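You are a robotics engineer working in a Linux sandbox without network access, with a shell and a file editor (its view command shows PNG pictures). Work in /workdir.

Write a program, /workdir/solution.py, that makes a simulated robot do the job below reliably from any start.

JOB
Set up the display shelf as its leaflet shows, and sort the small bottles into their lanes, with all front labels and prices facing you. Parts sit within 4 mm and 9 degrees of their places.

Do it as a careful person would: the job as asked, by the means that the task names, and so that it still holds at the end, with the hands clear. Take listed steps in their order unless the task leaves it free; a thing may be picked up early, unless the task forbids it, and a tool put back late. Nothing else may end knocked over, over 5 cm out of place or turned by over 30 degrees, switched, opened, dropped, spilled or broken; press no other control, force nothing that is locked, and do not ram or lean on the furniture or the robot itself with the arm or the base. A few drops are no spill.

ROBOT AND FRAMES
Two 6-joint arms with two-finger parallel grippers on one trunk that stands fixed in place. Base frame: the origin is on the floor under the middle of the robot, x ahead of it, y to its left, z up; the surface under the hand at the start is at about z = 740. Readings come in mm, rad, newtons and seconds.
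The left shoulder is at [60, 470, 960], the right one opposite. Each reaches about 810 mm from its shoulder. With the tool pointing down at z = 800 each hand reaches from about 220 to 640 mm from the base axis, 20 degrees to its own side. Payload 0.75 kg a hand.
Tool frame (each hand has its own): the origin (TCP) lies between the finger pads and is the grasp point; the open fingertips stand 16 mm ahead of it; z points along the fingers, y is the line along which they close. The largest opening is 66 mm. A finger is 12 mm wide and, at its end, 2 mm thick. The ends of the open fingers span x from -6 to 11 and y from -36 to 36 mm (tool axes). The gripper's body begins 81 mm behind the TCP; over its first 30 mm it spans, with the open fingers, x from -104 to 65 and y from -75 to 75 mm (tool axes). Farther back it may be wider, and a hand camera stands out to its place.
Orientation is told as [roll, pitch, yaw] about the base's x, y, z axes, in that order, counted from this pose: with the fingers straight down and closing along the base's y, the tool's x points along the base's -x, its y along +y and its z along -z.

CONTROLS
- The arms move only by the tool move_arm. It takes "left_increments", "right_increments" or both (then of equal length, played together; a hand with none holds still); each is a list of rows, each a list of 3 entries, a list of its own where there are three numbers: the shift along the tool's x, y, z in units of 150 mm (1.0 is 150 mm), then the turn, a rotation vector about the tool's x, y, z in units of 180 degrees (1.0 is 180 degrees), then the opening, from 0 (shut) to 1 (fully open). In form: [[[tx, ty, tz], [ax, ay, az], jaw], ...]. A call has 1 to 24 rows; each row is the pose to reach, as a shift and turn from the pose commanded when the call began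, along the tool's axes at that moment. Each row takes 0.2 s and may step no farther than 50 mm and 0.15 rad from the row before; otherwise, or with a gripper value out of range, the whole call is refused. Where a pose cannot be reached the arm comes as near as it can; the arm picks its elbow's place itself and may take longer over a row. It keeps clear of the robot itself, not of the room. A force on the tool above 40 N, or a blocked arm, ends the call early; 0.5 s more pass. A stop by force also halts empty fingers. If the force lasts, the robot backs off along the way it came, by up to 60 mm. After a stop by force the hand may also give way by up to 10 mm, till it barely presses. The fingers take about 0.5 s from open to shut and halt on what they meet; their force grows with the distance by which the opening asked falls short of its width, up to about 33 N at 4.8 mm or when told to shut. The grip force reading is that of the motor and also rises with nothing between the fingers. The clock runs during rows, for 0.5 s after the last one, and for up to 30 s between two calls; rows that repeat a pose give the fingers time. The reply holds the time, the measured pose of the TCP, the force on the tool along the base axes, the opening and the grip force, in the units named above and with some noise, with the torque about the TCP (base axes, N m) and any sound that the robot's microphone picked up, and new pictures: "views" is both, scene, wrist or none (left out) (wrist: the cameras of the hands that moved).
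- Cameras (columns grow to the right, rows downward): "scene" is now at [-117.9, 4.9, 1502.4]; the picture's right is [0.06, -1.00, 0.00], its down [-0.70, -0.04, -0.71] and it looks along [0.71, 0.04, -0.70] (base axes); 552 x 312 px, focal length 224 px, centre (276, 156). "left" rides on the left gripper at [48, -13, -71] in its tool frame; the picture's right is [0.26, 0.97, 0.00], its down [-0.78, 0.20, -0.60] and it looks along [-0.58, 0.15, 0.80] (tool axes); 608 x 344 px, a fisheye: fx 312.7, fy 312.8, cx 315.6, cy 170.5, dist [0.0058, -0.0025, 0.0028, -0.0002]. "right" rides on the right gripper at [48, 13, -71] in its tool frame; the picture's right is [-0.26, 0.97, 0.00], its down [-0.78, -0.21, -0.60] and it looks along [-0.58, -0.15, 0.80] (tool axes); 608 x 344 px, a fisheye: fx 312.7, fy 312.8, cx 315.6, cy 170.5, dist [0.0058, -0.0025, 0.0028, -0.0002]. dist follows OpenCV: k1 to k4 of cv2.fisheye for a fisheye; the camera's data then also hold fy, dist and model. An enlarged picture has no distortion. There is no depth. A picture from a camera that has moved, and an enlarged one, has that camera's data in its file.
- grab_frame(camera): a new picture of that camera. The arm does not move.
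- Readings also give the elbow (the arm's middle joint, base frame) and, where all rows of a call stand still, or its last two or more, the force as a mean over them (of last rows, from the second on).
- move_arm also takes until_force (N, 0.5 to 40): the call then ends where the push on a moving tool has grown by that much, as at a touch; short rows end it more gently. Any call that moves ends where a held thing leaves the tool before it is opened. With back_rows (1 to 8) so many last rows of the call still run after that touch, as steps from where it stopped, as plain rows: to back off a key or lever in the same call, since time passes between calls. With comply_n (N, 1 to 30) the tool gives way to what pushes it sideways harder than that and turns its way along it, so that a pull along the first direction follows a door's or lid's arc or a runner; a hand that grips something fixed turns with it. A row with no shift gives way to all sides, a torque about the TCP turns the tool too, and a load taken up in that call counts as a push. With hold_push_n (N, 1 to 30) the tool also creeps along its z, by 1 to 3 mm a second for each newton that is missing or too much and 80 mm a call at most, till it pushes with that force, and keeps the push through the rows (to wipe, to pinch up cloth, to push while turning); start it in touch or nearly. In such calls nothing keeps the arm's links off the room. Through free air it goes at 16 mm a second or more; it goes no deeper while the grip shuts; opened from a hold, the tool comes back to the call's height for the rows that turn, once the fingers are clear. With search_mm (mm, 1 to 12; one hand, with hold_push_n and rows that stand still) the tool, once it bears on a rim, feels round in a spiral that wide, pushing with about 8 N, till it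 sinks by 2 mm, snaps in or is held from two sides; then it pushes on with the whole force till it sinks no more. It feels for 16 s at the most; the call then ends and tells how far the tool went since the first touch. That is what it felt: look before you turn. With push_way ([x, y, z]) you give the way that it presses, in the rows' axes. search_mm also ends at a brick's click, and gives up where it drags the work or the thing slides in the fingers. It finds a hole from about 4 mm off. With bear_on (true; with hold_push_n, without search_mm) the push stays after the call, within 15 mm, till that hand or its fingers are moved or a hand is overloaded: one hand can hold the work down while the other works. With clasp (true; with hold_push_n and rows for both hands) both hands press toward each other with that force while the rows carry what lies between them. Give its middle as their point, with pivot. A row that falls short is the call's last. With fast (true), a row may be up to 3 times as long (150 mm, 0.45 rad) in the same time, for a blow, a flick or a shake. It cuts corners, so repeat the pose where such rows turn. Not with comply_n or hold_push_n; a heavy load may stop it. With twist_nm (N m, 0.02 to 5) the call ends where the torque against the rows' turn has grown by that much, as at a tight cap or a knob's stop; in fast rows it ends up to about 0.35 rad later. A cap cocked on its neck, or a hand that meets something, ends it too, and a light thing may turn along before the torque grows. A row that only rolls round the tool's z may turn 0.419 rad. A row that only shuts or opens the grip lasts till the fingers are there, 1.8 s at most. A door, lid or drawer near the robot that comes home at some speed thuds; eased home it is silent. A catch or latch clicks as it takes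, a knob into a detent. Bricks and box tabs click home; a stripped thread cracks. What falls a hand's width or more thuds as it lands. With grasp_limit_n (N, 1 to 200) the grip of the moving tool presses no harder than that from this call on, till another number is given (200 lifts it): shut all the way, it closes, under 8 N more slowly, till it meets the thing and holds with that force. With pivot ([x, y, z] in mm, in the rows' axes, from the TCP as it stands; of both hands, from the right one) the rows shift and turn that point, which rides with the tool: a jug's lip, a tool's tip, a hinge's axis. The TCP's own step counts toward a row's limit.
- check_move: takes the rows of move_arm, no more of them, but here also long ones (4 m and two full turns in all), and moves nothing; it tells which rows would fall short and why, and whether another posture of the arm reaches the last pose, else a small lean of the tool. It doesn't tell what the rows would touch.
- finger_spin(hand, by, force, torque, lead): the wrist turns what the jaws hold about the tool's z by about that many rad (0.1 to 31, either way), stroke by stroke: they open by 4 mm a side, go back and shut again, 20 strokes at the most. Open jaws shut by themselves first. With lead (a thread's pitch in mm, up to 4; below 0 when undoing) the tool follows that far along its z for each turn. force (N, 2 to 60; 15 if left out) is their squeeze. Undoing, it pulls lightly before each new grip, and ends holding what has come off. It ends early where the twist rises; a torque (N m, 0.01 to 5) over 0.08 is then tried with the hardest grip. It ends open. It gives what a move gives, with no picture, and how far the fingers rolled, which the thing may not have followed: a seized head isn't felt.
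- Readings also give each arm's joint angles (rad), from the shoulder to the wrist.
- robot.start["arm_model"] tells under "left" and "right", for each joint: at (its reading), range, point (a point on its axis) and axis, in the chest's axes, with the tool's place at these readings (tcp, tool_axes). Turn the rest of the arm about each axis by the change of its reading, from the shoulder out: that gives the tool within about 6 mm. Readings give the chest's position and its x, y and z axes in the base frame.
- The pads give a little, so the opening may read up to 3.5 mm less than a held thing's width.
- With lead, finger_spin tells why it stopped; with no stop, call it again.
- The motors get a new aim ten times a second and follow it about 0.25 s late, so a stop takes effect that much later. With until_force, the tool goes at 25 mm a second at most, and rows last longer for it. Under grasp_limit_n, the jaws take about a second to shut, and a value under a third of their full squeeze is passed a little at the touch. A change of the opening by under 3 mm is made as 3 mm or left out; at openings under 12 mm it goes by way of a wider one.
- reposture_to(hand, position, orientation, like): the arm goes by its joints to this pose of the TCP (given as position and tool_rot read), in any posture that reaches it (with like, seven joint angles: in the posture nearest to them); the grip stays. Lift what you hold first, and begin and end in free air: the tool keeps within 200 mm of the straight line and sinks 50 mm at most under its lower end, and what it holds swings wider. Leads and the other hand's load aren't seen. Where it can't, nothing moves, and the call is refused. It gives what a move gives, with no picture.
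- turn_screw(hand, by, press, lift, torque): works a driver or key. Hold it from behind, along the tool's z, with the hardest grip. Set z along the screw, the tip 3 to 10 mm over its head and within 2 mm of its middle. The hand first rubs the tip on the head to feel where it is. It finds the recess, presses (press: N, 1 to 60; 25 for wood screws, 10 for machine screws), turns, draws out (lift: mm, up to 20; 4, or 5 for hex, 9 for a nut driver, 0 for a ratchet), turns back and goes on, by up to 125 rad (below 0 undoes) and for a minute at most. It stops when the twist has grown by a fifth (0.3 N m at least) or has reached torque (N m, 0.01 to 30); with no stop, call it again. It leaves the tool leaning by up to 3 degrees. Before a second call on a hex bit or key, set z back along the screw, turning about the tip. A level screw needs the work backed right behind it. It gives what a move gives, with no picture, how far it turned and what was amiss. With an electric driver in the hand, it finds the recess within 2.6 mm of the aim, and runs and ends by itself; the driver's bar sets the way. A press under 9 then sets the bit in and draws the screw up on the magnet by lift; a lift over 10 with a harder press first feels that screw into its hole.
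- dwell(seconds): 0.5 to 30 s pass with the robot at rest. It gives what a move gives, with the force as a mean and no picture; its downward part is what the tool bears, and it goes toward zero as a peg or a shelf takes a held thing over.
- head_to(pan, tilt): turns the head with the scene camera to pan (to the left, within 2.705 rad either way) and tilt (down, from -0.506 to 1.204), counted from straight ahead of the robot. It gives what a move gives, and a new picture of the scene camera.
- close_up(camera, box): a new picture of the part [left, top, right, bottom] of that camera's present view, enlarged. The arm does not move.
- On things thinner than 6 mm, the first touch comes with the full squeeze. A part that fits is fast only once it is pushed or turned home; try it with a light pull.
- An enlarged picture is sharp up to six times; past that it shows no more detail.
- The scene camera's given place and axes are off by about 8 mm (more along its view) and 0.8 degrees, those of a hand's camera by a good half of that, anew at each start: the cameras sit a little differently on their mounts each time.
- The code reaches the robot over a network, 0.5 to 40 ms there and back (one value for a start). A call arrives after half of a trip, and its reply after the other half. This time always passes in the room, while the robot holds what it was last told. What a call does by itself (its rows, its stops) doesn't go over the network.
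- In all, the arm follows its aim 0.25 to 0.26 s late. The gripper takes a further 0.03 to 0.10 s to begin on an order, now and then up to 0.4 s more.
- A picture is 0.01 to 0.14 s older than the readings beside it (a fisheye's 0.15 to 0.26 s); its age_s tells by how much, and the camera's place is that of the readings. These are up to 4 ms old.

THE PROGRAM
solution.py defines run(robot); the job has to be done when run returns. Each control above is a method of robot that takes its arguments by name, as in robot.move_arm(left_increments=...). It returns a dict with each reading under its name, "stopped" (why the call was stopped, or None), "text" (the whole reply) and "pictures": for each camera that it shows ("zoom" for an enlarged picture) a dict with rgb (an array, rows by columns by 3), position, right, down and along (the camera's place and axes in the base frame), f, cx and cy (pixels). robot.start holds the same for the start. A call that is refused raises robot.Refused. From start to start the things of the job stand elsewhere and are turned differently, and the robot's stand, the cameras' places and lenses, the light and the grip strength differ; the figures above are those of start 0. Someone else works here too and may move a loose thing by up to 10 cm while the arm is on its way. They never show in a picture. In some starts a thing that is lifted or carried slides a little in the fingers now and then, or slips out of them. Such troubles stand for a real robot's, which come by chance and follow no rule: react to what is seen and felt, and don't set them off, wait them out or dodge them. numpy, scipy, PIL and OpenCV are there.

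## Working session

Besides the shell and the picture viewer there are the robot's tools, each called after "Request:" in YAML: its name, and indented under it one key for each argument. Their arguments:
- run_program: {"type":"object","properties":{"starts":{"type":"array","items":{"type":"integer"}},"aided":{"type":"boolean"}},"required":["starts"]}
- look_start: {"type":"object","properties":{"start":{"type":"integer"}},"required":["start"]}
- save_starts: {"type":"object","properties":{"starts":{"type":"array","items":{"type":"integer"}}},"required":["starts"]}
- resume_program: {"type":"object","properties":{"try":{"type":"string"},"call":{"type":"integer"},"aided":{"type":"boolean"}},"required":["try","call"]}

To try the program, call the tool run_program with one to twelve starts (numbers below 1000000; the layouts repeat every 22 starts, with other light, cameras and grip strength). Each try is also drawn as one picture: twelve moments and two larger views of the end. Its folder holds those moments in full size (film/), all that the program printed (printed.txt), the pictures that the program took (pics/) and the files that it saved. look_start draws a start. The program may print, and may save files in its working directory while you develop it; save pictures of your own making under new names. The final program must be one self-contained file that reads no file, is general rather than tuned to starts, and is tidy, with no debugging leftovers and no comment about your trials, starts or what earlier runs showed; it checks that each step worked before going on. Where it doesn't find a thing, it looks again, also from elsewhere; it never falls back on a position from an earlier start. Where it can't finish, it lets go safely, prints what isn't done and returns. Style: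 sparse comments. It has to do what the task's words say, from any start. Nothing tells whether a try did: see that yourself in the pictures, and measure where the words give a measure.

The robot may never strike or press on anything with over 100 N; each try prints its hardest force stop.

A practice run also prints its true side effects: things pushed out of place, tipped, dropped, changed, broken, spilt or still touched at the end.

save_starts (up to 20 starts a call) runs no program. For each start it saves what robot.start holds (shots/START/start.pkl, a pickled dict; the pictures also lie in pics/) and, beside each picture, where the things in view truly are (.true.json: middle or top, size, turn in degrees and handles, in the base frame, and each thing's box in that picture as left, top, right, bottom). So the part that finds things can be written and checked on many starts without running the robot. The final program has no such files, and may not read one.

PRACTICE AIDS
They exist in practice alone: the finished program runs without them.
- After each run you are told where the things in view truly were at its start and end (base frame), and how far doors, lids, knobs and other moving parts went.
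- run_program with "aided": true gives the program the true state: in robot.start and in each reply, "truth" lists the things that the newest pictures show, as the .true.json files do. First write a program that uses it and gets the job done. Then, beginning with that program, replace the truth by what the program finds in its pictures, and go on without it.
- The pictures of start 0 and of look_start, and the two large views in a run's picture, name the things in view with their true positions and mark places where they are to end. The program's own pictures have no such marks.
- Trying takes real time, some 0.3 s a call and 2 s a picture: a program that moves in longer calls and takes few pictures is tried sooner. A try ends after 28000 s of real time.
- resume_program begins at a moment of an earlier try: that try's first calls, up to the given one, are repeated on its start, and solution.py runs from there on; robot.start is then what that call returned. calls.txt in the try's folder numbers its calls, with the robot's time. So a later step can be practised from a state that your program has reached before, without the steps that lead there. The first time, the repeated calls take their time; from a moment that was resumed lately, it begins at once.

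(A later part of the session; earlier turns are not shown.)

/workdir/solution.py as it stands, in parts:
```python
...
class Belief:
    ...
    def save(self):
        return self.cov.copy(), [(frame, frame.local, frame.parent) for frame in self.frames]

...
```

View /workdir/m.png

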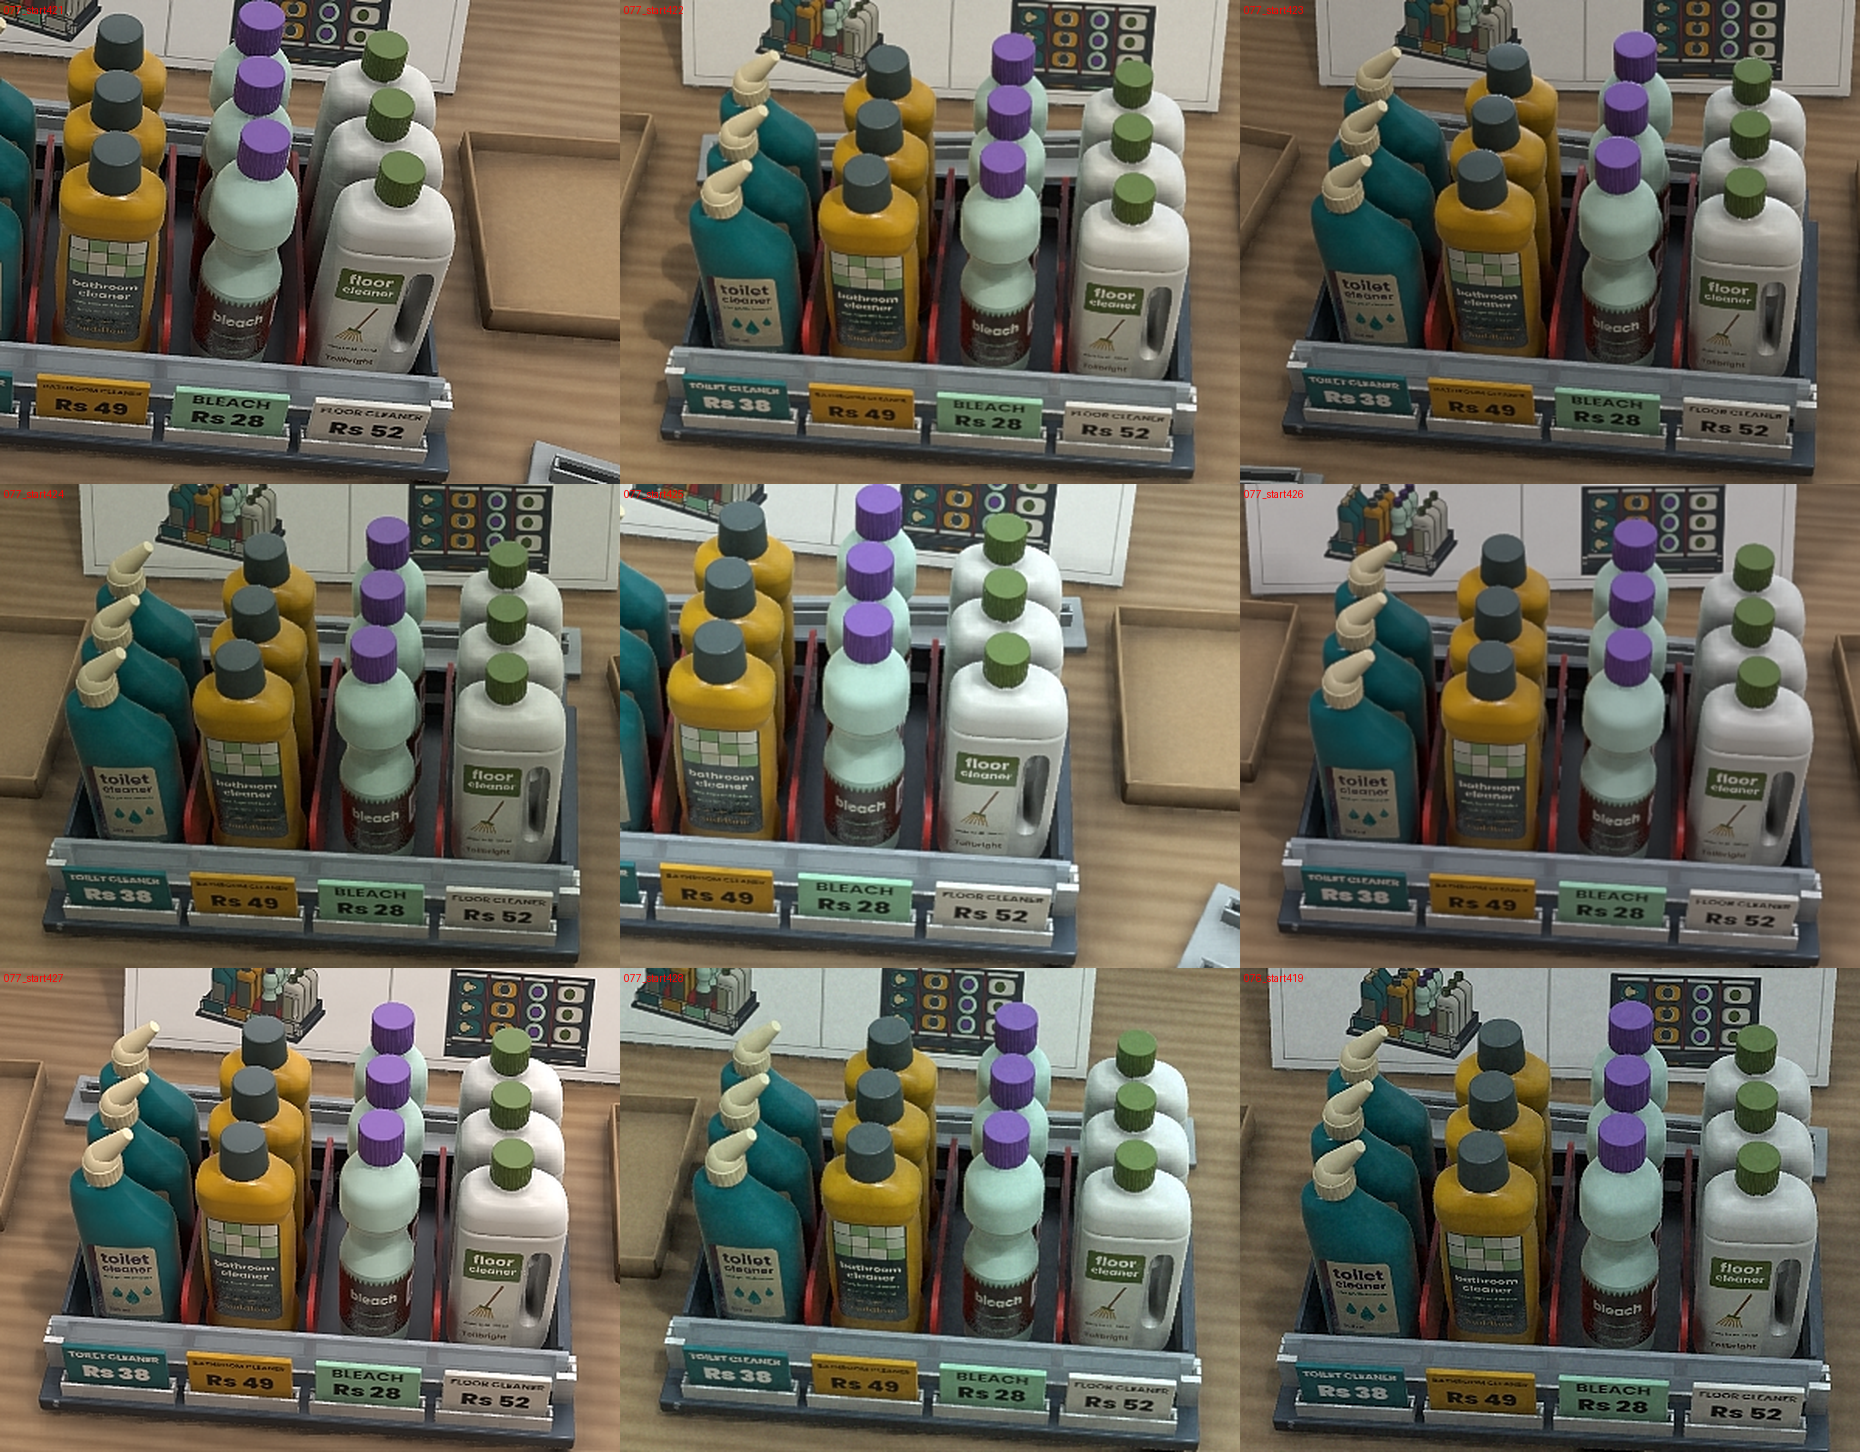

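```bash
cd /workdir && python3 - <<'EOF'
import glob,os
from PIL import Image
ims=[]
for r in ('runs/077_start421','runs/077_start425'):
    ids=sorted(int(os.path.basename(f).split('_')[0]) for f in glob.glob(r+'/pics/*_zoom.png'))
    ims.append(Image.open(f'{r}/pics/{ids[-2]:03d}_zoom.png').convert('RGB').resize((828,468),Image.LANCZOS))
M=Image.new('RGB',(1656,468))
for k,im in enumerate(ims): M.paste(im,(828*k,0))
M.save('m.png')
EOF
cmp solution.py runs/077_start428/solution.py && echo "same as the tried file"; grep -nE "open\(|pickle|truth|dbg|imwrite|imread|json|TODO" solution.py | head; grep -n "^import\|^from" solution.py
```

```text
same as the tried file
7:import functools
8:import itertools
9:import time
10:from dataclasses import dataclass
12:import cv2
13:import numpy as np
14:from scipy.ndimage import distance_transform_edt
15:from scipy.optimize import linear_sum_assignment
16:from scipy.spatial.transform import Rotation
```

View /workdir/m.png

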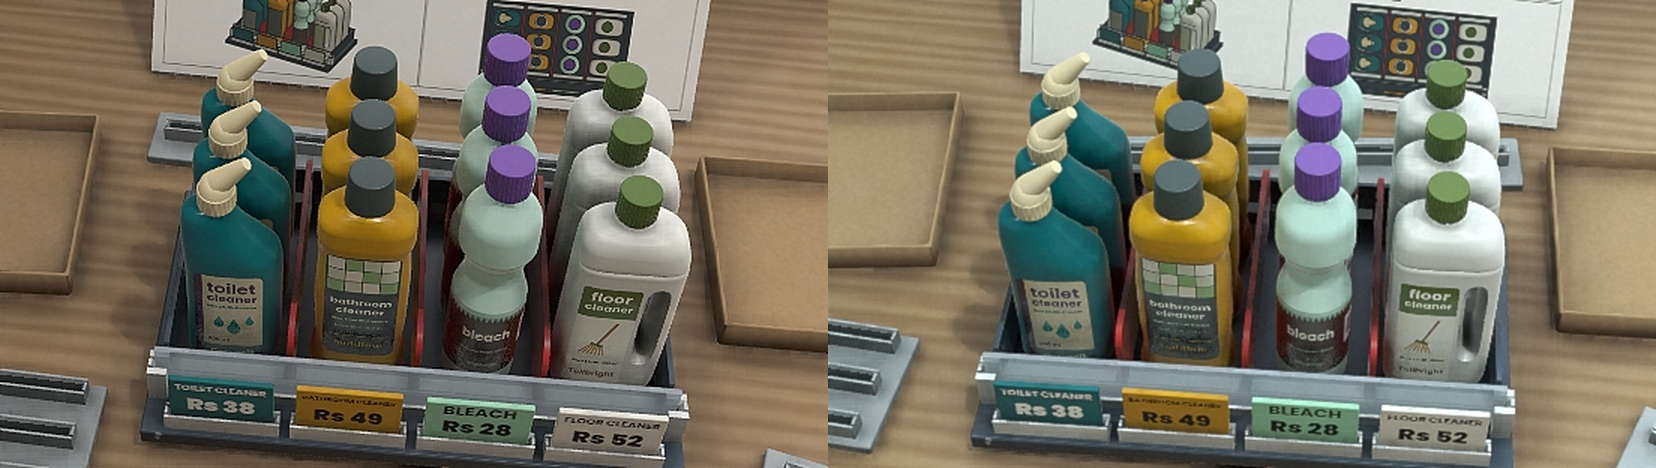

